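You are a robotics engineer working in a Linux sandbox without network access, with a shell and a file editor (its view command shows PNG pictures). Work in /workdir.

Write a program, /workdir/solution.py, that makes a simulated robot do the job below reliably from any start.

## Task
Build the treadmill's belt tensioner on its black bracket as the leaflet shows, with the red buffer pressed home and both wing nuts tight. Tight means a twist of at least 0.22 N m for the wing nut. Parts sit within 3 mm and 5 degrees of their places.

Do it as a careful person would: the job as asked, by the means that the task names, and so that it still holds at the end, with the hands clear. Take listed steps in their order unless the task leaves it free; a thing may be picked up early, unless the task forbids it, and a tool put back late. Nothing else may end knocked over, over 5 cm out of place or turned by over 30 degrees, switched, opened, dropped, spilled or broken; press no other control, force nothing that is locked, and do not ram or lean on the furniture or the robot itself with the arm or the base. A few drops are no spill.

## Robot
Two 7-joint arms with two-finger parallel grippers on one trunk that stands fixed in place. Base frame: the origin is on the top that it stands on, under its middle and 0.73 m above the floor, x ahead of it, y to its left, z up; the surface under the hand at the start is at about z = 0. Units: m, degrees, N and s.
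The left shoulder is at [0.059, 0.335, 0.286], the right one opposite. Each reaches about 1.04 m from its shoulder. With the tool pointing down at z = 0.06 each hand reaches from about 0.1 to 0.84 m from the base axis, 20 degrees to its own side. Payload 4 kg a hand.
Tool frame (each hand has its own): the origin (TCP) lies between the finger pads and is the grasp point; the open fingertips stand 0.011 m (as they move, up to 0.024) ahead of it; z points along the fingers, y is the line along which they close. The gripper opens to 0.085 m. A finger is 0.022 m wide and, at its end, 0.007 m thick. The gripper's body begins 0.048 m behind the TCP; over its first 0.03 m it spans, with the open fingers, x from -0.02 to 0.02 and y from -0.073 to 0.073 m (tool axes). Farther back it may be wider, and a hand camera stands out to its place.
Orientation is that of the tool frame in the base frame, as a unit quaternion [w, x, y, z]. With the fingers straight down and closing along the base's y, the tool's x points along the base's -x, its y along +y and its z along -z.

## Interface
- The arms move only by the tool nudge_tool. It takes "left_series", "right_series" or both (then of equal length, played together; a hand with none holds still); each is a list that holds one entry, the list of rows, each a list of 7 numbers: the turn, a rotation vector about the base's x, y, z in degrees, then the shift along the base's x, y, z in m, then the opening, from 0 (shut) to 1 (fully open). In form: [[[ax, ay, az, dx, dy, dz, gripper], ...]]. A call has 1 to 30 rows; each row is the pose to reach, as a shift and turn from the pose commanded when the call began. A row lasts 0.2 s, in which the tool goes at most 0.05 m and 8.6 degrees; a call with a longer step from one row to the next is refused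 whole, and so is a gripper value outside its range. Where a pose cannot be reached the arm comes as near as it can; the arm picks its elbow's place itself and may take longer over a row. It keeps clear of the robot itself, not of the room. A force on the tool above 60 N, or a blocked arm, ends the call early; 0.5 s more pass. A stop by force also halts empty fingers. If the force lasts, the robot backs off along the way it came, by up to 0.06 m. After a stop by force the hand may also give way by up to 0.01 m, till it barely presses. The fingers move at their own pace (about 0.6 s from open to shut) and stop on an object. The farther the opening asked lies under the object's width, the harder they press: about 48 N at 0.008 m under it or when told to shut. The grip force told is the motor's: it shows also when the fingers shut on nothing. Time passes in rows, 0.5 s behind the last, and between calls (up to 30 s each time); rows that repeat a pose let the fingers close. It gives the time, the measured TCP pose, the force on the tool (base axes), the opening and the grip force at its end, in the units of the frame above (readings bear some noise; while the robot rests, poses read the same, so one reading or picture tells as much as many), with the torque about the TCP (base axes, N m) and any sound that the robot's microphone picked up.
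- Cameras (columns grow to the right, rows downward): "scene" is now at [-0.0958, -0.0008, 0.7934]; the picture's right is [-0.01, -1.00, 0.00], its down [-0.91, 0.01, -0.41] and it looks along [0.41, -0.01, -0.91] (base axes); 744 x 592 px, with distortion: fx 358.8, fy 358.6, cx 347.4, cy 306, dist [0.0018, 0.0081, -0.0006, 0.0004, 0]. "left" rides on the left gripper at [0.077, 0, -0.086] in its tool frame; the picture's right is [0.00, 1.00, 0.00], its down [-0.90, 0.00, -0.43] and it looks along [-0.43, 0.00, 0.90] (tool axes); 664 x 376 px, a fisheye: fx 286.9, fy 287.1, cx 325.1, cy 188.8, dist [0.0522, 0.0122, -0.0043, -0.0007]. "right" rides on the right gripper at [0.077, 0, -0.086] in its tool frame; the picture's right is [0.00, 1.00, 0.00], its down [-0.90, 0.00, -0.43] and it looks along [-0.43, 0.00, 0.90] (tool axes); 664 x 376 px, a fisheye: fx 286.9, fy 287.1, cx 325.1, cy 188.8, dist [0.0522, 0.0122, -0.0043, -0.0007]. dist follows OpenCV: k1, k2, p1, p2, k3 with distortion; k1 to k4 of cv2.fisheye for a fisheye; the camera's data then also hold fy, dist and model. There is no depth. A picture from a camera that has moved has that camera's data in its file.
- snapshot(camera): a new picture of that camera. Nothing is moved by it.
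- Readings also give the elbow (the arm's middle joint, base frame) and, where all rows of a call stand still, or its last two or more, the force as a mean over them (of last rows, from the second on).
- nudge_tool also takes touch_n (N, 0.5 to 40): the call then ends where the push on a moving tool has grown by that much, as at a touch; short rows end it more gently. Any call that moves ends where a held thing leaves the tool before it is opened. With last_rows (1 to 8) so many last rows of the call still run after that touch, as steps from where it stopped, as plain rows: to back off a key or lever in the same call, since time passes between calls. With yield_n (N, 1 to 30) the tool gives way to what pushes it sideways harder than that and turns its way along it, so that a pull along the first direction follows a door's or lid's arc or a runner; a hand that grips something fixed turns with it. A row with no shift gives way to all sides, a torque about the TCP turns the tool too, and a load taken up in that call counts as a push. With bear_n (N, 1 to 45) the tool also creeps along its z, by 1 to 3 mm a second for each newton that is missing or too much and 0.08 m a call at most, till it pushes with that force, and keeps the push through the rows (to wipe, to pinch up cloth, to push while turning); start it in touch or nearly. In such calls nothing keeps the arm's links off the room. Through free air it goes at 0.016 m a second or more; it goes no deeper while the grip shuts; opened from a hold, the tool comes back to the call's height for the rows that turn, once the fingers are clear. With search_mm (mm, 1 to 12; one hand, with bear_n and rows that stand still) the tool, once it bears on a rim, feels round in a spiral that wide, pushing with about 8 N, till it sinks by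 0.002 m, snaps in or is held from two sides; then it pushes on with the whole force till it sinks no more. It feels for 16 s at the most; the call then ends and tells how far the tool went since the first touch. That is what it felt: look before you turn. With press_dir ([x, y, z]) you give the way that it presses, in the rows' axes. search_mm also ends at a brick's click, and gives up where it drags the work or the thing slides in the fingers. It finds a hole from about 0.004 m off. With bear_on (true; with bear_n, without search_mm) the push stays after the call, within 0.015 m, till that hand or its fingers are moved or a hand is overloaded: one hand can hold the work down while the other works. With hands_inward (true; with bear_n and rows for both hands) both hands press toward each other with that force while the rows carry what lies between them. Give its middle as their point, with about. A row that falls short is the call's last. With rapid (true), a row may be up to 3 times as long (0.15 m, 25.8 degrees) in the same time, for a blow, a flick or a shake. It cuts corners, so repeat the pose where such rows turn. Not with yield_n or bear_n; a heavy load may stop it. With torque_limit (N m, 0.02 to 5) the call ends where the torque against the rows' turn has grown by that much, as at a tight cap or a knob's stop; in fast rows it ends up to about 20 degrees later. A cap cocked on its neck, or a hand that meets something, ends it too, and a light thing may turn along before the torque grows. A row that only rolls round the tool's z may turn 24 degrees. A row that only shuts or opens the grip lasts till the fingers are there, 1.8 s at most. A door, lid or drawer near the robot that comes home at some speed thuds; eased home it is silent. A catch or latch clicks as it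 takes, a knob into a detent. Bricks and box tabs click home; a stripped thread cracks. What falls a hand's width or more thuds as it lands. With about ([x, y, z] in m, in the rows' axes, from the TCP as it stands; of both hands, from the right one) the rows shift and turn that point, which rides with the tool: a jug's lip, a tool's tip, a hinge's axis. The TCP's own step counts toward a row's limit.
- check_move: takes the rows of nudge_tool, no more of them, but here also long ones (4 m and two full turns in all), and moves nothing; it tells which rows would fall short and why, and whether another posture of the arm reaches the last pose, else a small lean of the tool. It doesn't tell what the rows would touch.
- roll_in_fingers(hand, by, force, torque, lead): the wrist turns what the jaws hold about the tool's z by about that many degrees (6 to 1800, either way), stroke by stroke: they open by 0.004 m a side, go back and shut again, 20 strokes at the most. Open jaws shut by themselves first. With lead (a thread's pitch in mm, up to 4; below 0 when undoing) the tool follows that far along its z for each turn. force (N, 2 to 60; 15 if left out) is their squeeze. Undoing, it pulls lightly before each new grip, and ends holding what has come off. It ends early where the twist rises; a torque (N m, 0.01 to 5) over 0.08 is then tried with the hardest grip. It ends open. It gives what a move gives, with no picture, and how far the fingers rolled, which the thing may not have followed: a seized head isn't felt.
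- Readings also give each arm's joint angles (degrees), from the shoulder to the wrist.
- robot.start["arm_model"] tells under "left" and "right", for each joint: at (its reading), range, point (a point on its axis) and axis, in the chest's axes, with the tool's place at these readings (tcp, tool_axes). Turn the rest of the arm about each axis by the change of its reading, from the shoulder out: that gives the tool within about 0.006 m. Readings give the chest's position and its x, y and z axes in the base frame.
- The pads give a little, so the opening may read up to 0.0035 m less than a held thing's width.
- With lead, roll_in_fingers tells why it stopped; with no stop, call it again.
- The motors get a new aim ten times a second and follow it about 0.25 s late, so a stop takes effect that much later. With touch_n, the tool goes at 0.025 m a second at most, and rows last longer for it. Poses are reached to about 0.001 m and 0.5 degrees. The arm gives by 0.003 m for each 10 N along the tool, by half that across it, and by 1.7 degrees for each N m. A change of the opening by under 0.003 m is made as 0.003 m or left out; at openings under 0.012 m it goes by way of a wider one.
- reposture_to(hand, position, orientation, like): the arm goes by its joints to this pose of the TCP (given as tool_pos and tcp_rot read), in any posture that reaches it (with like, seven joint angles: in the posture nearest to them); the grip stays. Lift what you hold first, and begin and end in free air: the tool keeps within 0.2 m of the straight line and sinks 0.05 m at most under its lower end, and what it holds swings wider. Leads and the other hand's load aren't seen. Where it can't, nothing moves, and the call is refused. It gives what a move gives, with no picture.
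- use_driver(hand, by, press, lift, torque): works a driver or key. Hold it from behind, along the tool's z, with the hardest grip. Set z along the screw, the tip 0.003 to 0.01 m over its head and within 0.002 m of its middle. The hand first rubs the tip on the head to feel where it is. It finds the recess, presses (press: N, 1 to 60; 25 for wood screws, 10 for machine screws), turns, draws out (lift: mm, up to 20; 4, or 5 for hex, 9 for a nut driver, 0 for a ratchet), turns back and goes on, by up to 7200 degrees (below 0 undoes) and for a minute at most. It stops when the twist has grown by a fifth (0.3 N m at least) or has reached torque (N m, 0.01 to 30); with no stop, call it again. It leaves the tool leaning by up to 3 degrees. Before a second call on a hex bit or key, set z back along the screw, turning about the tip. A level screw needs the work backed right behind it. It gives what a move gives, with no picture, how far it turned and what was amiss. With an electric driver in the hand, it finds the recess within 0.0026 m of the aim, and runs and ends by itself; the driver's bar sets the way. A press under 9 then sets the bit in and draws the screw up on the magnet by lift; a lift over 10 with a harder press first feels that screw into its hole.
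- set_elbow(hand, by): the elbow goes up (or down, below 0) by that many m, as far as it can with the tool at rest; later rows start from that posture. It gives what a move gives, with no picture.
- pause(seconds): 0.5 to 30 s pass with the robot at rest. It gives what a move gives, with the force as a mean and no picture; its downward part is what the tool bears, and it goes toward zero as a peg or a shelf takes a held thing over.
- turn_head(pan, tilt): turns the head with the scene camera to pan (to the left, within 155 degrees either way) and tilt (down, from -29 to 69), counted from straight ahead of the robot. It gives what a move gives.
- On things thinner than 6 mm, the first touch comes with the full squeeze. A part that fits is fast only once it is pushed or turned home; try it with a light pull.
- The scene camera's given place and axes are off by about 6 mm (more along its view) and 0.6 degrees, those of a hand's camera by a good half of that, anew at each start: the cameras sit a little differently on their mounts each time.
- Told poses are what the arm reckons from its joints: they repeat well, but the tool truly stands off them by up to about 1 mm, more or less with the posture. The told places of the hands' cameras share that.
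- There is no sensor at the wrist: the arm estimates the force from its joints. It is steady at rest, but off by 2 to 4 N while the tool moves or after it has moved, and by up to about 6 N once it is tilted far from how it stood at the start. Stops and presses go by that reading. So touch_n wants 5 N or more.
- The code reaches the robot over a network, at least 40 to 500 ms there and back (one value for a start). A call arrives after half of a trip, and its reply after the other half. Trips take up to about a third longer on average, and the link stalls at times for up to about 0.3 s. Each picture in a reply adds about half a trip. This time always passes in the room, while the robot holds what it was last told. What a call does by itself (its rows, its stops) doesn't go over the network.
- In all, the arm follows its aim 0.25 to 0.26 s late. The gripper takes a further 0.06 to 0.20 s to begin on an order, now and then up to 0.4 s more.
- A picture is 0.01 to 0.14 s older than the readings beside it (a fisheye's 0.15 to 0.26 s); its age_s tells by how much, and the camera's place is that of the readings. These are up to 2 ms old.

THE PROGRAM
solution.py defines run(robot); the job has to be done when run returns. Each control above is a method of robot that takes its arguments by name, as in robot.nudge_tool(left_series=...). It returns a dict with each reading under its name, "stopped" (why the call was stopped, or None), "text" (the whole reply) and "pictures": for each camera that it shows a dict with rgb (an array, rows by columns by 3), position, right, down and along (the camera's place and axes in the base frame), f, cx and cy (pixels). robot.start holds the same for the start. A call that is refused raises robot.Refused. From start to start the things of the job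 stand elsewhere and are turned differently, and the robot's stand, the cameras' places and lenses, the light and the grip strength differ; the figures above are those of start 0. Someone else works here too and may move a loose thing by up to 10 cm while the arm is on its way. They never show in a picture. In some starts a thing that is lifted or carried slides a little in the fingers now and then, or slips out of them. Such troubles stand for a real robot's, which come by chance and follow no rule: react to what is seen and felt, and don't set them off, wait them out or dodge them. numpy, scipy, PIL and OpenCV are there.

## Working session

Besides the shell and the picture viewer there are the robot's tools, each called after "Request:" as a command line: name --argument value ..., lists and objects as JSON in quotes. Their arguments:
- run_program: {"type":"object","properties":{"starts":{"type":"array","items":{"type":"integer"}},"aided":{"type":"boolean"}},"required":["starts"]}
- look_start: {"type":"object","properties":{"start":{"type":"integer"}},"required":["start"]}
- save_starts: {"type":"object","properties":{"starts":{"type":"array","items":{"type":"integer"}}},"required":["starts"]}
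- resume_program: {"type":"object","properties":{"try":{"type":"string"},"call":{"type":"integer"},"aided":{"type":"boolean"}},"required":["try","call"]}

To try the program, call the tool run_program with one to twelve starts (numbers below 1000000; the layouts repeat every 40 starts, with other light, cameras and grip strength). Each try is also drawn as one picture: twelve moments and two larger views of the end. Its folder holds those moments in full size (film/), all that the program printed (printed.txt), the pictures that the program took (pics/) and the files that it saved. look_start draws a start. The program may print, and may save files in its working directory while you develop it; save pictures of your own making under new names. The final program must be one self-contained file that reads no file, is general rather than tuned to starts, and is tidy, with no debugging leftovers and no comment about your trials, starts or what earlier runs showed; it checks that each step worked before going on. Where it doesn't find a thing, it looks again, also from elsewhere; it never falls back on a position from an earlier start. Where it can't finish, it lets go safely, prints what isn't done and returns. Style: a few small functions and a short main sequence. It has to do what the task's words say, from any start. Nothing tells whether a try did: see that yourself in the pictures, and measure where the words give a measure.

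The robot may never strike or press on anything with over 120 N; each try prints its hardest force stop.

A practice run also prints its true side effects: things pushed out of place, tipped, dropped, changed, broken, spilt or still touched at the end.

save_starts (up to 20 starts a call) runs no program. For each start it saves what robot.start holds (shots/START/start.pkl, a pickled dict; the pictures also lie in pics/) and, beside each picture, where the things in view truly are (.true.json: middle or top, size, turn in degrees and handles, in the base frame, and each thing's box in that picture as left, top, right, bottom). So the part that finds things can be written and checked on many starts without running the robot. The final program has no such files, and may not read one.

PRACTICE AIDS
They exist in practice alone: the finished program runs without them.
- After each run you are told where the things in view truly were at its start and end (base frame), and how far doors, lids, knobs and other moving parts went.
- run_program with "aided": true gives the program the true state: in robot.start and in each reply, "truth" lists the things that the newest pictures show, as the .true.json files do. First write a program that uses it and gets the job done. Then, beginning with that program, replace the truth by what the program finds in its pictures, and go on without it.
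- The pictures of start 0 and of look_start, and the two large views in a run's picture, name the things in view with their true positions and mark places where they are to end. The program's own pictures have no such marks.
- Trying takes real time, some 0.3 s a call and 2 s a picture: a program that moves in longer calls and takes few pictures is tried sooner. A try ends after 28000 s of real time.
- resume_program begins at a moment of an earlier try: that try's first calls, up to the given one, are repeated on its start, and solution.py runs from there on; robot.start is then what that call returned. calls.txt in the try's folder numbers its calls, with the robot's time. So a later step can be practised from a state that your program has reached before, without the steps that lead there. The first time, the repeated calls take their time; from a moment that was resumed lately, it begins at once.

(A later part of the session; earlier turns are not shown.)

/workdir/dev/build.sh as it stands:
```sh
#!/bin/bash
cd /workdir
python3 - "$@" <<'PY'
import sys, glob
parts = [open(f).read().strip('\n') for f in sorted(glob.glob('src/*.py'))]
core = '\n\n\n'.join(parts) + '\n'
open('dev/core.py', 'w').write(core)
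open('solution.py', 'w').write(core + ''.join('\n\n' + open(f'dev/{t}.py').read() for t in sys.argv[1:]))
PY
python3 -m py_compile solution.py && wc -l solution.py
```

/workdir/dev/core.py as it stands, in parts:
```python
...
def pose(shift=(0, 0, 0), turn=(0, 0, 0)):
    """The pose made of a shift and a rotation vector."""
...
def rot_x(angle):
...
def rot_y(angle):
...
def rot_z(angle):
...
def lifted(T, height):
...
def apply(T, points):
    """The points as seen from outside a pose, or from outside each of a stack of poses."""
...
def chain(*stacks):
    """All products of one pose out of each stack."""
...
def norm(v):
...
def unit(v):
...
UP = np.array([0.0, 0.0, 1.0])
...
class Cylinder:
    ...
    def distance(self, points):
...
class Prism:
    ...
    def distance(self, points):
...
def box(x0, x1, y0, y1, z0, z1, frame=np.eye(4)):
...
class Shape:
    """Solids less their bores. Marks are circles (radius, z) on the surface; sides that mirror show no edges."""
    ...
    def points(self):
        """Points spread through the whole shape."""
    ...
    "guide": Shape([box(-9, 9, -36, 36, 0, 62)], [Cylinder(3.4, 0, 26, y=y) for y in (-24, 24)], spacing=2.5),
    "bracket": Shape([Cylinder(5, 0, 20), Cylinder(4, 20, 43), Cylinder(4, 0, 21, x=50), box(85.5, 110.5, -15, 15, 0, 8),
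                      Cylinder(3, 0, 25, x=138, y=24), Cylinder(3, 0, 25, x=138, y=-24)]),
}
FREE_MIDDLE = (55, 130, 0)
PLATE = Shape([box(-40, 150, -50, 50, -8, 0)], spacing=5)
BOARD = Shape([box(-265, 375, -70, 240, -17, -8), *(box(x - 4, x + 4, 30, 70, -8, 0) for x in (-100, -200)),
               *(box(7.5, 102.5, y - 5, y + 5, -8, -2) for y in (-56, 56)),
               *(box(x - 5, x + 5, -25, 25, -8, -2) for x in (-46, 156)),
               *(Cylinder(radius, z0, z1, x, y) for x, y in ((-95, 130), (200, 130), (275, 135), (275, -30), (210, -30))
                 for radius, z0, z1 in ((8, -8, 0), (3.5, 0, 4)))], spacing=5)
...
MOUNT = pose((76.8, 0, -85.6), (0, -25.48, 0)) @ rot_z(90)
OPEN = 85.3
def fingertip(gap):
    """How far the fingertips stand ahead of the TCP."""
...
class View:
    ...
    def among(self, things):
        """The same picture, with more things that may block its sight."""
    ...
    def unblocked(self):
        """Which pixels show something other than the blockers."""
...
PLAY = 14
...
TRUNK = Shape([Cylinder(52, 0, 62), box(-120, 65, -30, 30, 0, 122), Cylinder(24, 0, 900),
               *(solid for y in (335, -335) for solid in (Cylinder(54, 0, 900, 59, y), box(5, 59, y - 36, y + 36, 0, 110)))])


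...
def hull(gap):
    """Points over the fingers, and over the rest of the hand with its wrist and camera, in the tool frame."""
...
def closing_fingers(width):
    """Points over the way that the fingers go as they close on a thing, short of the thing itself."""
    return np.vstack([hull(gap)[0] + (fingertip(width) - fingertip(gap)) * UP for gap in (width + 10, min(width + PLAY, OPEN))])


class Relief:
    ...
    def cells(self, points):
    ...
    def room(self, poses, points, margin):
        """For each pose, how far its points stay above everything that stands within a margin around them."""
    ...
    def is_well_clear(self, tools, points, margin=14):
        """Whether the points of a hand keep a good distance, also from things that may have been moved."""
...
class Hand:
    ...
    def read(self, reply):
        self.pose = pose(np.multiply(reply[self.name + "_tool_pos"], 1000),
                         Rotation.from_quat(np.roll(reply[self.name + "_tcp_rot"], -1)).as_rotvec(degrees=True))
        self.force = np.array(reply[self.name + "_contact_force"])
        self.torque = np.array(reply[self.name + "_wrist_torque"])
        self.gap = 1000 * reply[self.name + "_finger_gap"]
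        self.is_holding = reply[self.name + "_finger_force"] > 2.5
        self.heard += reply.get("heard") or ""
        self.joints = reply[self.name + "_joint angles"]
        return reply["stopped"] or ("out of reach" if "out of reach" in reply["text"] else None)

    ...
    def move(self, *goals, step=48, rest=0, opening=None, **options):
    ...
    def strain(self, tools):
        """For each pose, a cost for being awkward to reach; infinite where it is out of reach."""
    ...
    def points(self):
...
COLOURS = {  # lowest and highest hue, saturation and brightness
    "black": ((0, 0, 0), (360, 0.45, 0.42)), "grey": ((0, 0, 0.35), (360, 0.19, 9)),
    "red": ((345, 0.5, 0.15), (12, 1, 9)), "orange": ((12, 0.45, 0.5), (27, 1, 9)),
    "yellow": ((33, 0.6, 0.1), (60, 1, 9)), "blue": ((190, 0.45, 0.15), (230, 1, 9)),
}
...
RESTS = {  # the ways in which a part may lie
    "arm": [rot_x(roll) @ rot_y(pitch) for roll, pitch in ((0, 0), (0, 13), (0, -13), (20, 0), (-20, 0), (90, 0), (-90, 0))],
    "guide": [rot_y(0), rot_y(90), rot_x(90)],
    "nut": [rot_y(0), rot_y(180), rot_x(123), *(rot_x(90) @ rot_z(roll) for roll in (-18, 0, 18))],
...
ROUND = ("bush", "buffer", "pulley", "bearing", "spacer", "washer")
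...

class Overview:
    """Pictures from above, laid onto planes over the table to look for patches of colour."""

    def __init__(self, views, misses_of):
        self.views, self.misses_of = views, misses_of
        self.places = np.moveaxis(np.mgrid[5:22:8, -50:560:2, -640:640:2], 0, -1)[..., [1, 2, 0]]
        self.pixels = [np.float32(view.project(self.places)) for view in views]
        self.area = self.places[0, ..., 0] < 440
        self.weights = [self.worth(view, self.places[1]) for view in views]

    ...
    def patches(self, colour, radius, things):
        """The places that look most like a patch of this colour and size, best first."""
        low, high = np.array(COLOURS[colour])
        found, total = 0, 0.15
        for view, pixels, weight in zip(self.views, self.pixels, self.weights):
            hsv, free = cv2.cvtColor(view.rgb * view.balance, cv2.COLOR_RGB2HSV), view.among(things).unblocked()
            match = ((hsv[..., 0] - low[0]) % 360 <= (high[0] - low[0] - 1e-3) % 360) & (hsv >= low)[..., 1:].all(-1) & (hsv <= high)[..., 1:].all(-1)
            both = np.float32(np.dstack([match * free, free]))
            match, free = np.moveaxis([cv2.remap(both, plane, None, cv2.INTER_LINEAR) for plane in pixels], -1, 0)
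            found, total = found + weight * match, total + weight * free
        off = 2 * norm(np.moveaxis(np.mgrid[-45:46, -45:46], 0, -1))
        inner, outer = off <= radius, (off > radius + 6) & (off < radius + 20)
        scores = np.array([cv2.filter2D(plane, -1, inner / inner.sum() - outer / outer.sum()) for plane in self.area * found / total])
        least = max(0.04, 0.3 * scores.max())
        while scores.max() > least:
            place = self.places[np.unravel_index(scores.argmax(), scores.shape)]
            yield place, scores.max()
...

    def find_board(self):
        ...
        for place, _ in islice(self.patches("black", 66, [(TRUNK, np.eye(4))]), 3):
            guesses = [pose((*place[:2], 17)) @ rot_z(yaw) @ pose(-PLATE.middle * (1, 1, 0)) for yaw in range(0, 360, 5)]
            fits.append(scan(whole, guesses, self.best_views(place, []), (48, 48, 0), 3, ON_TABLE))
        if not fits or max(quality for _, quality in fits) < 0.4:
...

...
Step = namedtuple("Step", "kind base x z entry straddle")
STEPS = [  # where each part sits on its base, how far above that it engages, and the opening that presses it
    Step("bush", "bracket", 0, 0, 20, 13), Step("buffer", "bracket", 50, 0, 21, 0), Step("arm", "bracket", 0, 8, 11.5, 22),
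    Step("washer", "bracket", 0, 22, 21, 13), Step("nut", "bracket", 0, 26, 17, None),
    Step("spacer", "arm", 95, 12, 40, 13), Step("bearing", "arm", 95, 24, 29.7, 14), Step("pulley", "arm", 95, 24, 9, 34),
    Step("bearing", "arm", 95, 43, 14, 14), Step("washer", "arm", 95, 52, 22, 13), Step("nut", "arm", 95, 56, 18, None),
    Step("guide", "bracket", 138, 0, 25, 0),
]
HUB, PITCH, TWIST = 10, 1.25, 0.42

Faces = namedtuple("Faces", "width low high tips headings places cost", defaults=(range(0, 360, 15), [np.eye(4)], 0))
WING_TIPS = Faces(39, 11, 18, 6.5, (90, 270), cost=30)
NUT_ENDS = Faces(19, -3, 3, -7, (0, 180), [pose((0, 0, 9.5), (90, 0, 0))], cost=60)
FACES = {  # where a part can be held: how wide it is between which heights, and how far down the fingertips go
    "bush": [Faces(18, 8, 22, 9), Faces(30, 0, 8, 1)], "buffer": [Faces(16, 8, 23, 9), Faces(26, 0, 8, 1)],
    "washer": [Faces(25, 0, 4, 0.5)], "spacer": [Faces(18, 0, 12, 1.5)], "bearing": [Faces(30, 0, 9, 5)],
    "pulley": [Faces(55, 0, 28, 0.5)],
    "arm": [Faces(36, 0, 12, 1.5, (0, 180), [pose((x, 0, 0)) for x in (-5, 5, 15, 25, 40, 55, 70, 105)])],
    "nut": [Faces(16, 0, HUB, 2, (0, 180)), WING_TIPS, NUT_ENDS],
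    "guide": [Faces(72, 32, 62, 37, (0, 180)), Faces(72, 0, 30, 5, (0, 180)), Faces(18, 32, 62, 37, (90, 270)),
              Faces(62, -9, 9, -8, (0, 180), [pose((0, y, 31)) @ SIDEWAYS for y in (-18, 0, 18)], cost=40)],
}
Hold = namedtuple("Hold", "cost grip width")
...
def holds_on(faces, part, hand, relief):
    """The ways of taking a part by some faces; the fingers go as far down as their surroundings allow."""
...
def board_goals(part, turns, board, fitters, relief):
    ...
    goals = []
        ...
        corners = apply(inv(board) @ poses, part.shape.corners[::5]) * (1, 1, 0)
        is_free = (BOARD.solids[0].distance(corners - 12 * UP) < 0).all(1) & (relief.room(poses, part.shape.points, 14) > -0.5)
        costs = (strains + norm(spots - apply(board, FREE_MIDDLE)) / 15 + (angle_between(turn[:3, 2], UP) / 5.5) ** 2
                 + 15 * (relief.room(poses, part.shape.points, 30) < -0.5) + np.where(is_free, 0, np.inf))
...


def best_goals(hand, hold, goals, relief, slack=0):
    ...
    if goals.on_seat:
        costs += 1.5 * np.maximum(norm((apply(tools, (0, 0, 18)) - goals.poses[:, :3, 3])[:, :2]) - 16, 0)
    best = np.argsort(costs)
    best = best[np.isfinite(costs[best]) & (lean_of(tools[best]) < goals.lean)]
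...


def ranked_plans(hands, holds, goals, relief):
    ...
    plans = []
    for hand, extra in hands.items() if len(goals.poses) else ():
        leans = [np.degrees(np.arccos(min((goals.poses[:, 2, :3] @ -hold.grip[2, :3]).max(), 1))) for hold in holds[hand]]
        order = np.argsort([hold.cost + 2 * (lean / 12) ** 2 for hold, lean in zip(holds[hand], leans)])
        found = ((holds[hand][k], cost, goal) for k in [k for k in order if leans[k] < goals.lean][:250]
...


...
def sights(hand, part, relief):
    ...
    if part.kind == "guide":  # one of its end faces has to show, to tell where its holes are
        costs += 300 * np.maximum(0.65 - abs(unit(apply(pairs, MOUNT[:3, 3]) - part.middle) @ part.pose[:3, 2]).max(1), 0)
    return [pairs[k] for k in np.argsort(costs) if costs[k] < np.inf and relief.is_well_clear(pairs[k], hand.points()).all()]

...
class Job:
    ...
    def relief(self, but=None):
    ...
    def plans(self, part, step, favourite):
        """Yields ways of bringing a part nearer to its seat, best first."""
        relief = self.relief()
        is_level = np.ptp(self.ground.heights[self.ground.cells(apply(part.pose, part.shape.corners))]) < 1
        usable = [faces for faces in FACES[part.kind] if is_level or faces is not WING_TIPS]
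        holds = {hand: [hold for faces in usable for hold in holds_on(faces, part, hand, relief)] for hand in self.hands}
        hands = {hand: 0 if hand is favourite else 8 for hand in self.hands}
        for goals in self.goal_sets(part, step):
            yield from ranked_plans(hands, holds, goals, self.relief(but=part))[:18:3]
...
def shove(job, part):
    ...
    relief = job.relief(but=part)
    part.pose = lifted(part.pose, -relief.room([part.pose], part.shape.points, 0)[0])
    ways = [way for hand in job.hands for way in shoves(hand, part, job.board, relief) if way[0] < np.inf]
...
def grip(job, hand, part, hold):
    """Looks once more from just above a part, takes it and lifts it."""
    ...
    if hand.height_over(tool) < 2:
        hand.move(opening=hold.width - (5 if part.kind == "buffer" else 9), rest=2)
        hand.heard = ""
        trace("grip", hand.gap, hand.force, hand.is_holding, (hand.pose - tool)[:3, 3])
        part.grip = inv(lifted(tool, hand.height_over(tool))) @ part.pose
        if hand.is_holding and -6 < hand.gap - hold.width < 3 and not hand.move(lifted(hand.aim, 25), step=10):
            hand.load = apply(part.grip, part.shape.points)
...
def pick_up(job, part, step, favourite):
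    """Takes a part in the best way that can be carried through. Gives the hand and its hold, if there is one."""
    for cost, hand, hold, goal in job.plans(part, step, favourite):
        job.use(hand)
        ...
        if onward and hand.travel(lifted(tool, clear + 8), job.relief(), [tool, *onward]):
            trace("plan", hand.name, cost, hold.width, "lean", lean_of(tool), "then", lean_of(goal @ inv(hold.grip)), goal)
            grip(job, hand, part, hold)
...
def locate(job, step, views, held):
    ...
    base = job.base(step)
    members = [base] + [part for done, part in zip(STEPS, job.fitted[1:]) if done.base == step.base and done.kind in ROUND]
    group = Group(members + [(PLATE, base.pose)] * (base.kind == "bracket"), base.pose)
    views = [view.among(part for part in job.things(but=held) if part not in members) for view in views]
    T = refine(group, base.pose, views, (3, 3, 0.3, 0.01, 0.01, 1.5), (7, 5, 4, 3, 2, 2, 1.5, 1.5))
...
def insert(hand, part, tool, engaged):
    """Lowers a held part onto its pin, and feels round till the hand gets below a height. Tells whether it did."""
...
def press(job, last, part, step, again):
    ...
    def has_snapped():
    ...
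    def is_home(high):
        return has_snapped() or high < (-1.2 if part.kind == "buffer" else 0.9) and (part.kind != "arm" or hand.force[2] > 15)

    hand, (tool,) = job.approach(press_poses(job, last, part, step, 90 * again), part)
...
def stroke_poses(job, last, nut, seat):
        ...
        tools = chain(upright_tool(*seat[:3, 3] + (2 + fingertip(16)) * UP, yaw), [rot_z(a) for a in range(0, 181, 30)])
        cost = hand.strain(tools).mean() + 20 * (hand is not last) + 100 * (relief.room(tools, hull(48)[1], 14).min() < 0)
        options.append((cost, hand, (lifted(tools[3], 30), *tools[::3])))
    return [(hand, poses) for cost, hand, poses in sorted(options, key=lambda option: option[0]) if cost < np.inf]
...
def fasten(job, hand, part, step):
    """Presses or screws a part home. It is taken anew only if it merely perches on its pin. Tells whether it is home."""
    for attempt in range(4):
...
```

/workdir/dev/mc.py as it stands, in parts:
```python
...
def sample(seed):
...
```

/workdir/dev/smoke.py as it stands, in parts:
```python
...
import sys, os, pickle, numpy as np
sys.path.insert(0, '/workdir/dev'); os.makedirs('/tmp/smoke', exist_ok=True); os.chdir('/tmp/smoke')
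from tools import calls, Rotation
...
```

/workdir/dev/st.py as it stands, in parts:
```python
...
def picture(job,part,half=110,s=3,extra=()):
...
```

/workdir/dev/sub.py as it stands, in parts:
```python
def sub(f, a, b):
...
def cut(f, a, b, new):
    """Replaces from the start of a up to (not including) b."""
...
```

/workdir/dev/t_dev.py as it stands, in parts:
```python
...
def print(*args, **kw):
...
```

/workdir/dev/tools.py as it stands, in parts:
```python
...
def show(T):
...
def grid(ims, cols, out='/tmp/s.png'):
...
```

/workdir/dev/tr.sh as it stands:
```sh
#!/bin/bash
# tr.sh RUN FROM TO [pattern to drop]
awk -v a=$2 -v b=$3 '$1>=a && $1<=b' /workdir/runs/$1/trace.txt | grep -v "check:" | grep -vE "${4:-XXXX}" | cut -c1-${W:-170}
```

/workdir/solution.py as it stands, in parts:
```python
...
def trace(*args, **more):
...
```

```bash
cd /workdir && export OMP_NUM_THREADS=1
cat /tmp/mc_a.txt /tmp/mc_b.txt | awk '{print $2,$3,$5}' | sort | uniq -c | awk '{printf "%s %s %s:%s; ", $2,$3,$4,$1}'; echo; grep -h "ok  " /tmp/mc_a.txt /tmp/mc_b.txt | grep shove | cut -c1-150; W=150 dev/tr.sh 021_start132 0 9999 | grep -E "nut|shove" | tail -22 | head -12
cat > dev/mc2.py <<'E'
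from mc import *
from st import picture
ims=[]
for seed in map(int,sys.argv[1].split(',')):
    job,step,part=sample(seed); relief=job.relief()
    print(seed,part.kind,show(part.pose),{f.width:[len(holds_on(f,part,h,relief)) for h in job.hands] for f in FACES[part.kind]})
    im=picture(job,part,half=70,s=2); cv2.putText(im,str(seed),(3,15),0,.5,(255,255,255)); ims.append(im)
grid(ims,5)
E
dev/py mc2.py 97,307,65,21
```

```text
FAIL arm 90:7; FAIL guide 90:1; FAIL nut 0:1; FAIL nut 123:2; FAIL nut 180:16; ok arm 0:6; ok bearing 0:18; ok bearing 90:7; ok buffer 107:17; ok buffer 180:6; ok bush 0:7; ok bush 113:7; ok bush 180:3; ok bush 90:6; ok guide 0:2; ok guide 180:5; ok guide 90:13; ok nut 0:7; ok nut 123:17; ok nut 90:21; ok pulley 0:4; ok pulley 90:6; ok spacer 0:5; ok spacer 90:10; ok washer 0:23; 
15 ok   spacer tilt 90 [171. -58.   9.] board [ 62. -80.]  shove l18:15>15 r18:40>36 l18:0>0 13s
17 ok   pulley tilt 90 [ 116. -189.   28.] board [ 294. -133.]  shove r55:40>36 l55:0>0 8s
40 ok   nut tilt 123 [333. -29.  16.] board [34. 81.]  shove l39:3>30 r39:0>63 r16:0>0 7s
42 ok   nut tilt 123 [335. -39.  16.] board [144.  85.]  shove r39:3>30 r39:0>63 l16:0>0 7s
57 ok   nut tilt 123 [331.  64.  16.] board [41. 81.]  shove shove r39:3>30 r39:0>63 l16:0>0 8s
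90 ok   nut tilt 90 [430. -37.  17.] board [ 42. 230.]  shove r39:0>63 r16:0>0 3s
93 ok   guide tilt 180 [ 300. -268.   40.] board [273.  48.]  r72:0>0 shove l72:30>60 r72:40>50 l72:0>0 8s
103 ok   bush tilt 113 [ 248. -133.   29.] board [138.  -4.]  shove shove r30:43>43 r30:0>0 9s
222 ok   bush tilt 113 [ 22. 248.  12.] board [-144. -229.]  shove l30:36>47 r18:0>0 7s
281 ok   bush tilt 113 [157. 332.  12.] board [-377.  -95.]  shove r30:55>34 l18:0>0 5s
283 ok   nut tilt 123 [ 363. -222.   16.] board [176. 114.]  shove r39:3>30 r39:0>63 r16:0>0 6s
296 ok   nut tilt 123 [326. 214.  16.] board [-109.   76.]  shove r39:3>30 r39:0>63 l16:0>0 6s
556 1034s fetch nut
561 1042s inspect right nut <484.4,-248.9,24.1 -156.4,89.1,0.0> <484.6,-248.9,24.1 -156.7,88.5,0.0> 0.47
561 1042s ! nut: the nut could not be taken as it lay
561 1042s fetch nut
566 1050s inspect right nut <484.6,-248.9,24.1 -156.7,88.5,0.0> <484.3,-248.9,24.1 -89.8,-156.0,-0.0> 0.46
566 1050s ! nut: the nut could not be taken as it lay
566 1050s fetch nut
571 1059s inspect right nut <484.3,-248.9,24.1 -89.8,-156.0,-0.0> <484.3,-248.8,24.9 -88.7,-156.6,-0.0> 0.45
571 1059s ! nut: the nut could not be taken as it lay
571 1059s fetch nut
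576 1067s inspect right nut <484.3,-248.8,24.9 -88.7,-156.6,-0.0> <484.4,-248.9,24.2 -156.5,88.9,0.0> 0.46
576 1067s ! nut: the nut could not be taken as it lay
97 nut [ 295.17 -164.21   29.36] tilt 123.0 az 66 yaw 155.6 {16: [0, 0], 39: [0, 0], 19: [0, 0]}
307 nut [306.8  -21.6   29.36] tilt 123.0 az 153 yaw -117.5 {16: [0, 0], 39: [6, 3], 19: [0, 0]}
65 nut [ 504.71 -127.19    0.  ] tilt 0.0 az 0 yaw -146.0 {16: [0, 0], 39: [0, 0], 19: [0, 0]}
21 guide [343.85 -25.58  45.  ] tilt 90.0 az 128 yaw -141.9 {72: [0, 0], 18: [0, 0], 62: [35, 100]}
```

```bash
cd /workdir && export OMP_NUM_THREADS=1 && dev/py e32.py 024 | cut -c1-200; grep -h "STOP" runs/024_start225/trace.txt | grep -v torque | grep -v "twist" | cut -c1-200 | head; W=130 dev/tr.sh 024_start227 140 175
```

```text
bush 0.7/0 | 1.2/1 0.9/13 | 0.6/1 | 0.9/2 0.7/14 | 0.8/1 | -0.1/2 | 0.9/1 0.7/15 | 0.3/1 | 0.8/0 | 0.6/2 | 0.4/1 | 0.6/2
buffer 2.2/26 1.4/34s | 2.5/25 1.5/32s | 2.5/16 1.2/27s | [5]2.1/22 1.2/29s | 1.8/35 0.6/42s | 1.6/32 0.9/40s | 2.2/22 1.0/32s | 2.0/32 1.1/39s | 1.8/26 0.8/36s | 1.8/0s
arm 0.9/13 0.8/25 | [6]2.5/17 0.1/24 | 0.4/15 0.3/27 | [6]0.7/14 0.5/23 | 0.3/14 0.1/28 | 0.7/14 0.6/28 | [7]2.9/22 0.6/25 | [5]0.8/14 0.6/27 | [6]5.5/24 0.4/25 | [6]0.9/35 1.0/47
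washer 0.7/2 | 0.2/0 | -0.1/4 | 0.4/-1 | -0.1/1 | 0.4/3 | 0.2/1 | 0.7/0 | 0.4/3 | 0.9/24 0.5/36
nut n14 h-0.6 127/0.1,6/0.1 | [4]n14 h-0.7 149/0.4,5/0.3 | n14 h-0.6 117/0.1,6/0.1 | n14 h-0.6 123/0.2,4/0.1 | n14 h-0.7 43/0.3,4/0.1 | n14 h-0.7 131/0.1,3/0.3 | n14 h-0.7 129/0.3,5/0.2 | [4]n14 h-0.6
spacer 0.9/29 0.9/40 | [25]0.8/1 | 0.4/2 | 0.6/2 | 0.3/3 | 0.8/2 | [2]0.7/3 | 0.8/3 | 0.8/1 | 1.1/4 0.8/13
bearing 1.2/36 1.1/44 | 3.0/19 0.8/26 | 4.0/17 0.7/18 | 1.2/29 0.6/41 | [6]5.2/24 0.0/24 | 0.9/17 0.8/28 | 2.4/26 0.7/36 | 6.0/33 0.8/32 | 5.9/19 0.7/18 | 3.0/30 0.7/36
pulley 1.4/36 1.4/44 | 0.9/11 0.8/21 | 1.0/-1 0.9/9 | 0.8/2 | [44]0.7/2 | [7]0.9/13 0.7/25 | [7]0.9/1 0.8/12 | [16]0.9/3 | [7]0.4/1 | [2]1.3/46 1.0/49
bearing 3.7/28 1.0/34 | 5.5/24 0.3/24 | 1.2/20 0.7/34 | 4.5/24 -0.0/26 | 2.8/22 0.1/27 | 1.9/27 0.4/35 | 4.7/22 0.3/25 | 4.9/26 0.2/27 | 3.2/29 -0.1/34 | 1.4/25 0.7/37
washer 1.0/2 0.8/15 | -0.1/1 | 0.5/4 | 0.3/1 | -0.2/2 | 0.3/1 | 0.3/2 | 0.2/2 | 0.1/4 | 0.7/-0
nut n14 h0.4 117/0.2,1/0.4 | [5]n14 h0.4 122/0.0,1/0.4 | [4]n14 h0.4 109/0.2,7/0.0 | n15 h0.4 42/0.0,1/0.3 | n14 h0.4 118/0.1,2/0.1 | [5]n14 h0.4 114/0.1,2/0.0 | [6]n14 h0.4 117/0.1,3/0.3 | [4]n14 h0.
guide [12]1.1/25 0.9/34 | [3]0.9/2 | 0.4/-0 | [3]0.3/2 | 0.8/2 | 0.4/0 | 0.9/30 0.8/45 | 1.0/1 0.8/15 | [3]1.0/38 1.0/46
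59 125s !    STOP 59 nudge_tool stopped in row 1 (right hand): the force on the tool passed its limit at 60 N (the readings are from after the stop); the commanded pose is now the measured one
140 296s wiggle 4.20 -1.4,-1.9,8.2 0.3,-0.2,-0.1
142 299s peck -0.5,-0.8 -0.5,0.2,13.5 -0.7,-0.8,-2.8 35.80 9.00
143 303s wiggle 4.30 -2.3,1.4,8.6 -0.5,-0.1,-0.0
144 305s push -0.3,0.6,7.9 -4.0,-0.9,21.1 35.80
149 316s press 1.10 10.60 -1.1,1.0,1.1 21.80 
150 318s press 11.40 10.40 -1.7,-1.9,11.4 21.80 
151 319s press 20.00 9.80 -3.3,-2.3,20.0 22.10 
152 321s press 28.80 8.20 -2.7,-4.2,28.8 22.10 
153 323s press 37.60 7.60 -3.3,-5.6,37.6 22.40 
154 325s press 45.50 6.80 -4.1,-6.1,45.5 20.50 
155 327s press 47.70 6.50 -3.2,-6.5,47.7 19.80 
157 331s !    STOP 157 nudge_tool stopped in row 9 (right hand): the held thing left the tool; the commanded pose is now the measu
159 334s ! arm: the arm sticks on its pin
164 350s press 7.30 3.70 -3.2,1.8,7.3 22.10 
165 352s press 17.10 3.00 -4.2,0.1,17.1 22.40 
166 354s press 23.20 1.00 -3.7,-1.1,23.2 22.40 
167 356s press 35.10 0.90 -5.1,-2.7,35.1 22.70 
168 358s press 46.90 1.00 -7.3,-7.0,46.9 20.50 
170 362s !    STOP 170 nudge_tool stopped in row 9 (right hand): the held thing left the tool; the commanded pose is now the measu
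172 365s FITTED arm
172 365s fetch washer
```

```bash
cd /workdir && export OMP_NUM_THREADS=1 && W=130 dev/tr.sh 024_start225 35 66; dev/py e40.py 024_start225:55:60 bush | cut -c1-230; for s in 125 128 180 200 217 218 219 221 225 226 227; do echo -n "$s: "; awk '/fetch/{k=$4} /peck/{c[k]++} END{for(x in c) if(c[x]>8) printf "%s %d; ",x,c[x]; print ""}' runs/024_start$s/trace.txt; done
```

```text
35 86s inspect left bush <228.0,197.8,9.0 -0.0,-0.0,-57.2> <228.1,197.7,9.0 0.0,-0.0,65.1> 0.82
39 100s plan right 16.90 30 lean 0.00 then 0.01 <251.3,-44.7,17.0 -0.0,-0.0,60.0>
40 100s before grip -0.6,0.4,-0.0 0.76
42 103s down -0.1,-0.5,-1.1 -0.6,0.6,0.9
43 105s grip 29.30 -0.6,0.3,0.7 True 0.1,0.0,-0.7
56 116s held bush <-0.8,0.0,-0.3 -0.2,-0.4,-0.0> 0.78 <-1.5,0.0,-1.6 -0.4,-1.4,-0.0> 0.62 <-1.5,0.0,-1.6 -0.5,-1.2,-0.0> 0.55
56 116s base <-0.4,-0.4,-0.6 0.0,0.0,-0.1> 0.67
58 124s peck 0.0,0.0 0.2,0.0,0.3 -2.3,-0.5,5.0 29.30 17.50
59 125s !    STOP 59 nudge_tool stopped in row 1 (right hand): the force on the tool passed its limit at 60 N (the readings are fr
63 132s press 1.90 0.62 0.3,1.7,1.9 13.20 
66 135s FITTED bush
66 135s fetch buffer
55 right 6 [  0.    0.    0.   43.3 -25.  -25.   21. ] {} -> [251.1 -45.  110.2] [-0.1, 0.6, -0.9] [-0.09, -0.08, 0.21] 0.0293 [55.8, 22.4, -0.2, 121.9, 0.2, 35.8, 3.9]  
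     [('bush', [250, -46, 97], -41.0, 0)]
56 snapshot
57 right 4 [ -0.3   0.4  -0.1   0.2   1.2 -21.   21. ] {} -> [251.2 -43.7  89. ] [-1.5, 1.5, 0.4] [-0.24, -0.26, 0.2] 0.0293 [55.9, 25.3, -0.3, 123.0, 0.3, 31.8, 3.7]  
     [('bush', [250, -45, 76], -41.0, 0)]
58 right 25 [  0.   -0.   -0.    0.    0.  -49.3  21. ] {'touch_n': 7} -> [251.6 -43.5  40.8] [-2.3, -0.5, 5.0] [-0.15, -0.35, -0.03] 0.0293 [55.5, 32.5, -0.5, 125.0, 0.2, 22.8, 4.0]  
     [('bush', [250, -45, 28], -42.0, 0)]
59 right 2 [ 0. -0. -0.  0.  0.  0. 44.] {} -> [251.5 -43.5  40.9] [-1.8, 0.3, 0.5] [-0.11, -0.39, -0.11] 0.0413 [55.7, 32.5, -0.3, 125.0, 0.2, 22.8, 3.7]  stopped in row 1 (right hand): the force on the tool passed 
     [('bush', [251, -45, 28], -42.0, 0)]
60 right 3 [ 0.  -0.  -0.   0.   0.  37.6 44. ] {} -> [251.3 -44.2  78.4] [0.1, 0.3, -0.7] [-0.06, -0.03, -0.04] 0.0445 [55.5, 26.8, -0.6, 123.5, 0.4, 29.9, 3.6]  
     [('bush', [250, -45, 28], -43.0, 0)]
125: guide 12; 
128: spacer 25; nut 9; 
180: 
200: 
217: pulley 44; 
218: 
219: 
221: 
225: nut 10; pulley 16; 
226: nut 9; 
227: 
```

```bash
cd /workdir && export OMP_NUM_THREADS=1 && awk '/fetch pulley/{f=1} /FITTED pulley/{f=0} f' runs/024_start217/trace.txt | cut -c1-150 | awk '!/peck/ || NR%4==0 || NR>52' ; echo; awk '/fetch spacer/{f=1} /FITTED spacer/{f=0} f' runs/024_start128/trace.txt | cut -c1-150 | awk '!/peck/ || NR%4==0|| NR>28'
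```

```text
438 755s fetch pulley
443 760s inspect left pulley <149.2,-109.2,0.0 -0.0,-0.0,-176.8> <149.8,-109.4,0.0 0.0,-0.0,151.0> 0.71
445 764s plan left 5.15 55 lean 0.00 then 0.01 <249.1,10.1,48.5 -0.0,-0.0,149.3>
446 764s before grip 0.4,-0.2,0.0 0.60
448 767s down -0.3,-0.3,-1.0 -1.9,-3.1,1.1
449 769s grip 54.70 -1.3,-2.9,2.6 True -0.1,-0.2,0.2
462 778s held pulley <-0.0,0.2,0.8 -0.1,-0.4,-0.0> 0.64 <5.4,-3.0,-9.2 -0.8,-0.2,-0.0> 0.09 <5.3,-2.8,-8.9 -0.6,-0.5,-0.0> 0.02
462 778s base <0.8,-0.2,-0.2 -0.0,0.0,0.1> 0.72
470 794s peck -0.4,0.8 -0.6,0.6,10.3 0.4,-0.2,2.1 54.70 6.50
478 803s peck 1.8,0.0 2.1,0.0,10.4 0.0,-2.7,1.2 54.70 6.50
486 812s peck -0.9,1.6 -0.7,1.1,10.3 -0.3,-1.0,0.0 54.70 6.50
494 821s peck -0.9,-1.6 -1.4,-2.1,10.4 -1.6,-0.3,1.3 54.70 6.50
502 831s peck 2.7,0.0 2.7,-0.4,10.7 -0.4,-1.6,2.1 54.70 6.50
510 840s peck 0.5,2.7 0.6,2.3,10.3 1.4,-2.0,1.1 54.70 6.50
518 849s peck -2.5,0.9 -2.4,0.9,10.4 0.7,-1.6,1.7 54.70 6.50
526 858s peck -1.4,-2.3 -1.6,-2.9,10.3 0.0,-2.9,0.8 54.70 6.50
534 867s peck 2.1,-1.7 2.0,-2.1,10.4 1.4,-1.4,1.3 54.70 6.50
549 878s held pulley <-0.1,-0.0,0.3 -0.2,-0.3,0.0> 0.64 <3.0,-1.9,-3.4 -1.3,-1.9,-0.0> 0.26 <-0.4,0.2,-0.2 1.5,2.2,-0.0> 0.23
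549 878s base <0.3,0.2,0.0 -0.0,0.0,-0.2> 0.73
551 887s peck 0.0,0.0 -0.1,-0.1,10.4 -0.5,-0.2,0.1 54.70 6.50
559 896s peck -0.9,0.0 -1.1,-0.2,10.4 0.1,-2.5,1.2 54.70 6.50
561 898s peck -0.5,-0.8 -0.5,-1.4,10.7 -0.2,-1.6,1.0 54.70 6.50
563 902s peck 0.5,-0.8 0.5,-0.6,1.7 0.8,-1.8,2.3 54.70 6.50
568 909s press 2.20 0.70 0.0,-1.2,2.2 33.60 

310 578s fetch spacer
315 585s inspect left spacer <138.5,10.0,-0.0 -0.0,-0.0,-178.9> <138.0,9.5,-0.0 0.0,-0.0,31.0> 0.76
319 600s plan left 13.57 18 lean 0.00 then 0.01 <250.1,-89.7,36.6 -0.0,-0.0,14.8>
320 600s before grip 1.7,-0.3,-0.0 0.59
322 603s down 0.1,0.3,-0.4 2.1,0.7,-0.3
323 604s grip 16.80 1.8,1.1,0.0 True 0.1,0.3,-0.3
336 615s held spacer <-0.2,0.7,-0.1 -0.2,-0.1,-0.0> 0.47 <-1.6,6.2,-6.3 0.7,0.2,-0.0> 0.54 <-1.6,6.2,-6.3 0.7,0.2,-0.0> 0.47
336 615s base <-0.4,2.5,-0.2 -0.0,0.0,-0.1> 0.78
344 626s peck -0.4,0.8 -0.2,0.8,55.5 2.9,0.3,2.0 16.80 37.50
352 636s peck 1.8,0.0 2.1,-0.1,55.3 2.5,-0.7,-1.3 16.80 37.50
360 647s peck -0.9,1.6 -1.1,1.6,55.3 2.1,-0.1,1.6 16.80 37.50
368 657s peck -0.9,-1.6 -0.7,-1.4,55.4 1.9,0.7,0.2 16.80 37.50
376 667s peck 2.7,0.0 3.0,-0.0,55.0 1.4,0.1,1.4 16.80 37.50
378 669s peck 2.5,0.9 2.6,0.9,55.3 2.6,-1.2,1.4 16.80 37.50
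380 672s peck 2.1,1.7 2.0,1.8,55.2 3.5,1.1,0.1 16.80 37.50
382 674s peck 1.4,2.3 1.0,1.7,55.2 2.4,0.4,-1.3 16.80 37.50
384 677s peck 0.5,2.7 0.6,1.9,55.2 3.2,1.0,2.0 16.80 37.50
386 681s peck -0.5,2.7 -1.4,2.9,32.4 1.6,-0.3,0.4 16.80 37.50
387 684s push -0.8,3.1,21.0 -0.9,4.8,7.7 16.40
392 695s press 1.20 0.83 1.8,-1.3,1.2 12.80 
```

```bash
cd /workdir && export OMP_NUM_THREADS=1 && awk '$1>=440 && $1<=556' runs/021_start132/trace.txt | grep -v check | cut -c1-150 | grep -A28 -m1 "fetch nut"
```

```text
495 927s fetch nut
500 935s inspect right nut <475.4,-256.2,17.0 31.7,108.9,108.9> <478.4,-257.4,17.2 52.8,109.1,120.5> 0.73
502 942s plan right 129.55 39 lean 0.00 then 63.00 <380.0,-49.7,12.6 -7.2,-37.9,-158.8>
503 942s before grip 0.6,0.5,-0.0 0.66
505 946s down -0.2,0.1,-2.0 0.5,0.1,-0.2
506 948s grip 30.40 -1.1,1.5,5.8 False -0.3,1.0,0.8
508 951s ! nut: the fingers did not get hold of the nut
508 951s fetch nut
513 959s inspect right nut <478.9,-256.9,17.2 52.3,109.7,120.8> <484.3,-248.9,24.0 -89.6,-156.1,-0.0> 0.45
513 959s ! nut: the nut is no longer where it was
539 997s survey <250.2,4.7,17.0 0.0,-0.0,-89.9> guide [ 300. -348.   40.] nut [ 481. -242.   13.]
539 997s fetch nut
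546 1018s inspect right nut <470.6,-242.8,12.8 65.9,74.4,74.4> <484.2,-249.0,24.3 -90.9,-155.4,-0.0> 0.46
546 1018s ! nut: the nut could not be taken as it lay
546 1018s fetch nut
551 1025s inspect right nut <484.2,-249.0,24.3 -90.9,-155.4,-0.0> <484.5,-248.9,24.3 -156.8,88.4,0.0> 0.46
551 1025s ! nut: the nut could not be taken as it lay
551 1025s fetch nut
556 1034s inspect right nut <484.5,-248.9,24.3 -156.8,88.4,0.0> <484.4,-248.9,24.1 -156.4,89.1,0.0> 0.46
556 1034s ! nut: the nut could not be taken as it lay
556 1034s fetch nut
```

```bash
cd /workdir && export OMP_NUM_THREADS=1 && cat dev/sub.py && cat > /tmp/p.py <<'E'
import sys; sys.path.insert(0,'/workdir/dev')
from sub import *
sub('g_hand','reply[self.name + "_finger_force"] > 2.5','reply[self.name + "_finger_force"] > 1.5')
sub('k_take','''        hand.move(opening=hold.width - (5 if part.kind == "buffer" else 9), rest=2)
''','''        squash = 0.33 * hold.width if part.kind == "buffer" else 0
        hand.move(opening=hold.width - (squash or 9), rest=2)
''')
sub('k_take','''if hand.is_holding and -6 < hand.gap - hold.width < 3 and not hand.move(lifted(hand.aim, 25), step=10):''',
 '''is_caught = hand.is_holding and -6 - squash < hand.gap - hold.width < 3
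        if is_caught and not hand.move(lifted(hand.aim, 25), step=10):''')
sub('k_take','''-relief.room([part.pose], part.shape.points, 0)[0])''','''-max(relief.room([part.pose], part.shape.points, 0)[0], -5))''')
sub('j_table','''        is_level = np.ptp(self.ground.heights[self.ground.cells(apply(part.pose, part.shape.corners))]) < 1
''','''        wings_and_hub = apply(part.pose, [(-22, 0, 14), (0, 0, HUB / 2), (22, 0, 14)])
        is_level = np.ptp(self.ground.heights[self.ground.cells(wings_and_hub)]) < 1
''')
sub('i_plan','''    "arm": [Faces(36, 0, 12, 1.5, (0, 180), [pose((x, 0, 0)) for x in (-5, 5, 15, 25, 40, 55, 70, 105)])],
''','''    "arm": [Faces(36, 0, 12, 1.5, (0, 180), [pose((x, 0, 0)) for x in (-5, 5, 15, 25, 40, 55, 70, 105)]),
            Faces(10, 26, 50, 30, (90, 270), [pose((95, 0, 0))], cost=60)],
''')
sub('i_plan','''Faces(72, 0, 30, 5, (0, 180)), Faces(18, 32, 62, 37, (90, 270)),
''','''Faces(72, 0, 30, 5, (0, 180)),
              Faces(18, 32, 62, 37, (90, 270), [pose((0, y, 0)) for y in (-24, 0, 24)]),
''')
sub('i_plan','''        costs += 1.5 * np.maximum(norm((apply(tools, (0, 0, 18)) - goals.poses[:, :3, 3])[:, :2]) - 16, 0)
''','''        lever = norm((apply(tools, (0, 0, 18)) - goals.poses[:, :3, 3])[:, :2])
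        costs += np.where(lever < 80, 1.5 * np.maximum(lever - 16, 0), np.inf)
''')
E
python3 /tmp/p.py && dev/build.sh t_log t_dev && dev/py mc.py list 8,12,21,32,33,52,82,101,90 | cut -c1-150
```

```text
def sub(f, a, b):
    f = '/workdir/src/' + f + '.py'
    s = open(f).read(); assert s.count(a) == 1, (f, s.count(a), a); open(f, 'w').write(s.replace(a, b))
def cut(f, a, b, new):
    """Replaces from the start of a up to (not including) b."""
    f = '/workdir/src/' + f + '.py'
    s = open(f).read(); assert s.count(a) == 1, (f, s.count(a), a); i = s.index(a); j = s.index(b, i + 1) if b else len(s)
    open(f, 'w').write(s[:i] + new + s[j:])
1627 solution.py
8 ok   arm tilt 90 [379. 116.  27.] board [-11. 130.]  l10:30>46 r36:0>0 2s
12 ok   arm tilt 90 [175. 124.  27.] board [-119.  -25.]  r10:30>33 l36:0>0 2s
21 ok   guide tilt 90 [325.  -1.  45.] board [105. 125.]  r18:40>50 r72:0>0 3s
32 ok   arm tilt 90 [277.  85.  27.] board [-130.   26.]  l10:30>46 r36:0>0 2s
33 ok   arm tilt 90 [217.  14.  27.] board [-59. -34.]  l10:30>46 r36:0>0 2s
52 ok   arm tilt 90 [267. 191.  27.] board [-187.   17.]  r10:20>43 l36:0>0 2s
82 ok   arm tilt 90 [224. 320.  27.] board [-215.  -26.]  l10:30>46 r36:0>0 2s
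101 ok   arm tilt 90 [310. 170.  27.] board [-165.   59.]  l10:30>46 r36:0>0 2s
90 ok   nut tilt 90 [430. -37.  17.] board [ 42. 230.]  r39:0>63 r16:0>0 2s
```

```bash
cd /workdir && grep -nE '^.{121,}$' src/*.py | grep -v 'trace(' | awk -F: '{print $1":"$2}' | tr '\n' ' '; python3 -m pyflakes dev/core.py 2>&1 | head -5; python3 - <<'E'
import re
s=open('/workdir/dev/core.py').read()
for n in set(re.findall(r'def (\w+)',s))|set(re.findall(r'^([A-Z_]+)\b',s,re.M))|set(re.findall(r'self\.(\w+)',s)):
    if len(re.findall(r'\b'+n+r'\b',s))<2: print('unused',n)
E
grep -n "trace(" src/*.py | wc -l
```

```text
src/c_parts.py:17 src/f_room.py:7 src/f_room.py:30 src/h_find.py:15 src/h_find.py:133 src/h_find.py:139 src/h_find.py:150 src/i_plan.py:5 src/i_plan.py:7 src/i_plan.py:97 src/i_plan.py:122 src/i_plan.py:155 src/i_plan.py:156 src/j_table.py:91 src/l_place.py:10 src/m_fasten.py:42 src/m_fasten.py:69 src/m_fasten.py:134 
python3.13: No module named pyflakes
unused __iter__
17
```

```bash
cd /workdir && export OMP_NUM_THREADS=1 && cat > /tmp/p.py <<'E'
import sys; sys.path.insert(0,'/workdir/dev')
from sub import *
sub('c_parts','''    "bracket": Shape([Cylinder(5, 0, 20), Cylinder(4, 20, 43), Cylinder(4, 0, 21, x=50), box(85.5, 110.5, -15, 15, 0, 8),
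                      Cylinder(3, 0, 25, x=138, y=24), Cylinder(3, 0, 25, x=138, y=-24)]),
''','''    "bracket": Shape([Cylinder(5, 0, 20), Cylinder(4, 20, 43), Cylinder(4, 0, 21, x=50),
                      box(85.5, 110.5, -15, 15, 0, 8), *(Cylinder(3, 0, 25, x=138, y=y) for y in (24, -24))]),
''')
sub('f_room','''               *(solid for y in (335, -335) for solid in (Cylinder(54, 0, 900, 59, y), box(5, 59, y - 36, y + 36, 0, 110)))])
''','''               *(Cylinder(54, 0, 900, 59, y) for y in (335, -335)),
               *(box(5, 59, y - 36, y + 36, 0, 110) for y in (335, -335))])
''')
sub('f_room','''    return np.vstack([hull(gap)[0] + (fingertip(width) - fingertip(gap)) * UP for gap in (width + 10, min(width + PLAY, OPEN))])
''','''    gaps = width + 10, min(width + PLAY, OPEN)
    return np.vstack([hull(gap)[0] + (fingertip(width) - fingertip(gap)) * UP for gap in gaps])
''')
sub('h_find','''    "arm": [rot_x(roll) @ rot_y(pitch) for roll, pitch in ((0, 0), (0, 13), (0, -13), (20, 0), (-20, 0), (90, 0), (-90, 0))],
''','''    "arm": [rot_y(0), rot_y(13), rot_y(-13), *(rot_x(roll) for roll in (20, -20, 90, -90))],
''')
cut('h_find','''        low, high = np.array(COLOURS[colour])
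''','''        least = max(0.04''','''        found, total = 0, 0.15
        for view, pixels, weight in zip(self.views, self.pixels, self.weights):
            free = view.among(things).unblocked()
            both = np.float32(np.dstack([has_colour(view, colour) * free, free]))
            match, free = np.moveaxis([cv2.remap(both, plane, None, cv2.INTER_LINEAR) for plane in pixels], -1, 0)
            found, total = found + weight * match, total + weight * free
        off = 2 * norm(np.moveaxis(np.mgrid[-45:46, -45:46], 0, -1))
        inner, outer = off <= radius, (off > radius + 6) & (off < radius + 20)
        kernel = inner / inner.sum() - outer / outer.sum()
        scores = np.array([cv2.filter2D(plane, -1, kernel) for plane in self.area * found / total])
''')
sub('h_find','''class Overview:
''','''def has_colour(view, colour):
    """Which pixels of a picture are of this colour."""
    low, high = np.array(COLOURS[colour])
    hsv = cv2.cvtColor(view.rgb * view.balance, cv2.COLOR_RGB2HSV)
    has_hue = (hsv[..., 0] - low[0]) % 360 <= (high[0] - low[0] - 1e-3) % 360
    return has_hue & ((hsv >= low) & (hsv <= high))[..., 1:].all(-1)


class Overview:
''')
sub('h_find','''            guesses = [pose((*place[:2], 17)) @ rot_z(yaw) @ pose(-PLATE.middle * (1, 1, 0)) for yaw in range(0, 360, 5)]
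''','''            turns = [rot_z(yaw) for yaw in range(0, 360, 5)]
            guesses = chain(pose((*place[:2], 17)), turns, pose(-PLATE.middle * (1, 1, 0)))
''')
cut('i_plan','''    Step("bush", "bracket"''',''']
HUB''','''    Step("bush", "bracket", 0, 0, 20, 13),
    Step("buffer", "bracket", 50, 0, 21, 0),
    Step("arm", "bracket", 0, 8, 11.5, 22),
    Step("washer", "bracket", 0, 22, 21, 13),
    Step("nut", "bracket", 0, 26, 17, None),
    Step("spacer", "arm", 95, 12, 40, 13),
    Step("bearing", "arm", 95, 24, 29.7, 14),
    Step("pulley", "arm", 95, 24, 9, 34),
    Step("bearing", "arm", 95, 43, 14, 14),
    Step("washer", "arm", 95, 52, 22, 13),
    Step("nut", "arm", 95, 56, 18, None),
    Step("guide", "bracket", 138, 0, 25, 0),
''')
sub('i_plan','''        is_free = (BOARD.solids[0].distance(corners - 12 * UP) < 0).all(1) & (relief.room(poses, part.shape.points, 14) > -0.5)
''','''        is_on_board = (BOARD.solids[0].distance(corners - 12 * UP) < 0).all(1)
        is_free = is_on_board & (relief.room(poses, part.shape.points, 14) > -0.5)
''')
sub('i_plan','''        leans = [np.degrees(np.arccos(min((goals.poses[:, 2, :3] @ -hold.grip[2, :3]).max(), 1))) for hold in holds[hand]]
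''','''        cosines = [min((goals.poses[:, 2, :3] @ -hold.grip[2, :3]).max(), 1) for hold in holds[hand]]
        leans = np.degrees(np.arccos(cosines))
''')
cut('i_plan','''        costs += 300 * np.maximum(0.65''',None,'''        facing = abs(unit(apply(pairs, MOUNT[:3, 3]) - part.middle) @ part.pose[:3, 2]).max(1)
        costs += 300 * np.maximum(0.65 - facing, 0)
    reached = pairs[np.argsort(costs)[:np.isfinite(costs).sum()]]
    return [pair for pair in reached if relief.is_well_clear(pair, hand.points()).all()]
''')
sub('j_table','''        holds = {hand: [hold for faces in usable for hold in holds_on(faces, part, hand, relief)] for hand in self.hands}
''','''        holds = {hand: [hold for faces in usable for hold in holds_on(faces, part, hand, relief)]
                 for hand in self.hands}
''')
sub('l_place','''    members = [base] + [part for done, part in zip(STEPS, job.fitted[1:]) if done.base == step.base and done.kind in ROUND]
''','''    members = [base] + [part for done, part in zip(STEPS, job.fitted[1:])
                        if done.base == step.base and done.kind in ROUND]
''')
sub('m_fasten','''        return has_snapped() or high < (-1.2 if part.kind == "buffer" else 0.9) and (part.kind != "arm" or hand.force[2] > 15)
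''','''        is_low = high < (-1.2 if part.kind == "buffer" else 0.9)
        return has_snapped() or is_low and (part.kind != "arm" or hand.force[2] > 15)
''')
sub('m_fasten','''        cost = hand.strain(tools).mean() + 20 * (hand is not last) + 100 * (relief.room(tools, hull(48)[1], 14).min() < 0)
''','''        is_crowded = relief.room(tools, hull(48)[1], 14).min() < 0
        cost = hand.strain(tools).mean() + 20 * (hand is not last) + 100 * is_crowded
''')
sub('m_fasten','''"""Presses or screws a part home. It is taken anew only if it merely perches on its pin. Tells whether it is home."""''',
 '''"""Presses or screws a part home, and tells whether it is. One that merely perches on its pin is taken anew."""''')
sub('k_take','''    for cost, hand, hold, goal in job.plans(''','''    for _, hand, hold, goal in job.plans(''')
sub('k_take','''trace("plan", hand.name, cost, hold.width''','''trace("plan", hand.name, _, hold.width''')
E
python3 /tmp/p.py && cat > dev/build.sh <<'E'
#!/bin/bash
# build.sh [tails]: with tails = development build; without = clean build (trace lines dropped)
cd /workdir
python3 - "$@" <<'PY'
import sys, glob, re
parts = [open(f).read().strip('\n') for f in sorted(glob.glob('src/*.py'))]
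core = '\n\n\n'.join(parts) + '\n'
open('dev/core.py', 'w').write(core)
clean = re.sub(r'(?m)^ *trace\(.*\n', '', core)
open('dev/clean.py', 'w').write(clean)
open('solution.py', 'w').write(core + ''.join('\n\n' + open(f'dev/{t}.py').read() for t in sys.argv[1:]) if sys.argv[1:] else clean)
PY
python3 -m py_compile solution.py dev/clean.py && wc -l solution.py && grep -nE '^.{121,}$' dev/clean.py
E
dev/build.sh; (dev/py smoke.py 63 2>&1 | tail -3) ; dev/build.sh t_log t_dev; dev/py smoke.py 77 2>&1 | tail -3; cat dev/e3.py | head -30
```

```text
1576 solution.py
fitted 12
1652 solution.py
fitted 12
from data import *
ref=pickle.load(open('ref.pkl','rb'))
for run in RUNS[int(sys.argv[1])::int(sys.argv[2])]:
    d=dataset(run); t0=time.time(); o=Overview(d['survey']); o.dump=[]
    B=o.find_board(); E=inv(d['board'])@B; t1=time.time()
    things=[(TRUNK,np.eye(4)),(PLATE,B),(BRACKET,B)]
    parts=o.find_parts([k for k,c,t in d['parts']],things)
    s=f'{run[9:]} B{E[:3,3]}{turn_of(E)[2]:.1f} {t1-t0:.0f}s {time.time()-t1:.0f}s'
    for kind,fits in o.dump:
        s+=f' {kind[:3]}'
        for q,p,sc in fits:
            e=min(norm(p.middle-c) for k,c,t in d['parts'] if k==kind)
            t=min(d['parts'],key=lambda r:norm(r[1]-p.middle))[2]; dt=angle_between(p.pose[:3,2],UP)-t['tilt']
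            s+=(f' {q*100:.0f}/{sc*100:.0f}'+(f'(e{e:.0f})' if e>3 else '')+(f'(t{dt:.0f})' if abs(dt)>8 else '') if e<10 else f' x{q*100:.0f}/{sc*100:.0f}'+(str(np.round(p.middle)) if q>.7 else ''))
    miss=[k for k,c,t in d['parts'] if not any(p.kind==k and norm(p.middle-c)<10 for p in parts)]
    print(s,'MISS' if miss else '',*miss,flush=True)
```

```bash
cd /workdir && cp -r src bak/src_ctx9b
```

```text
(no output)
```

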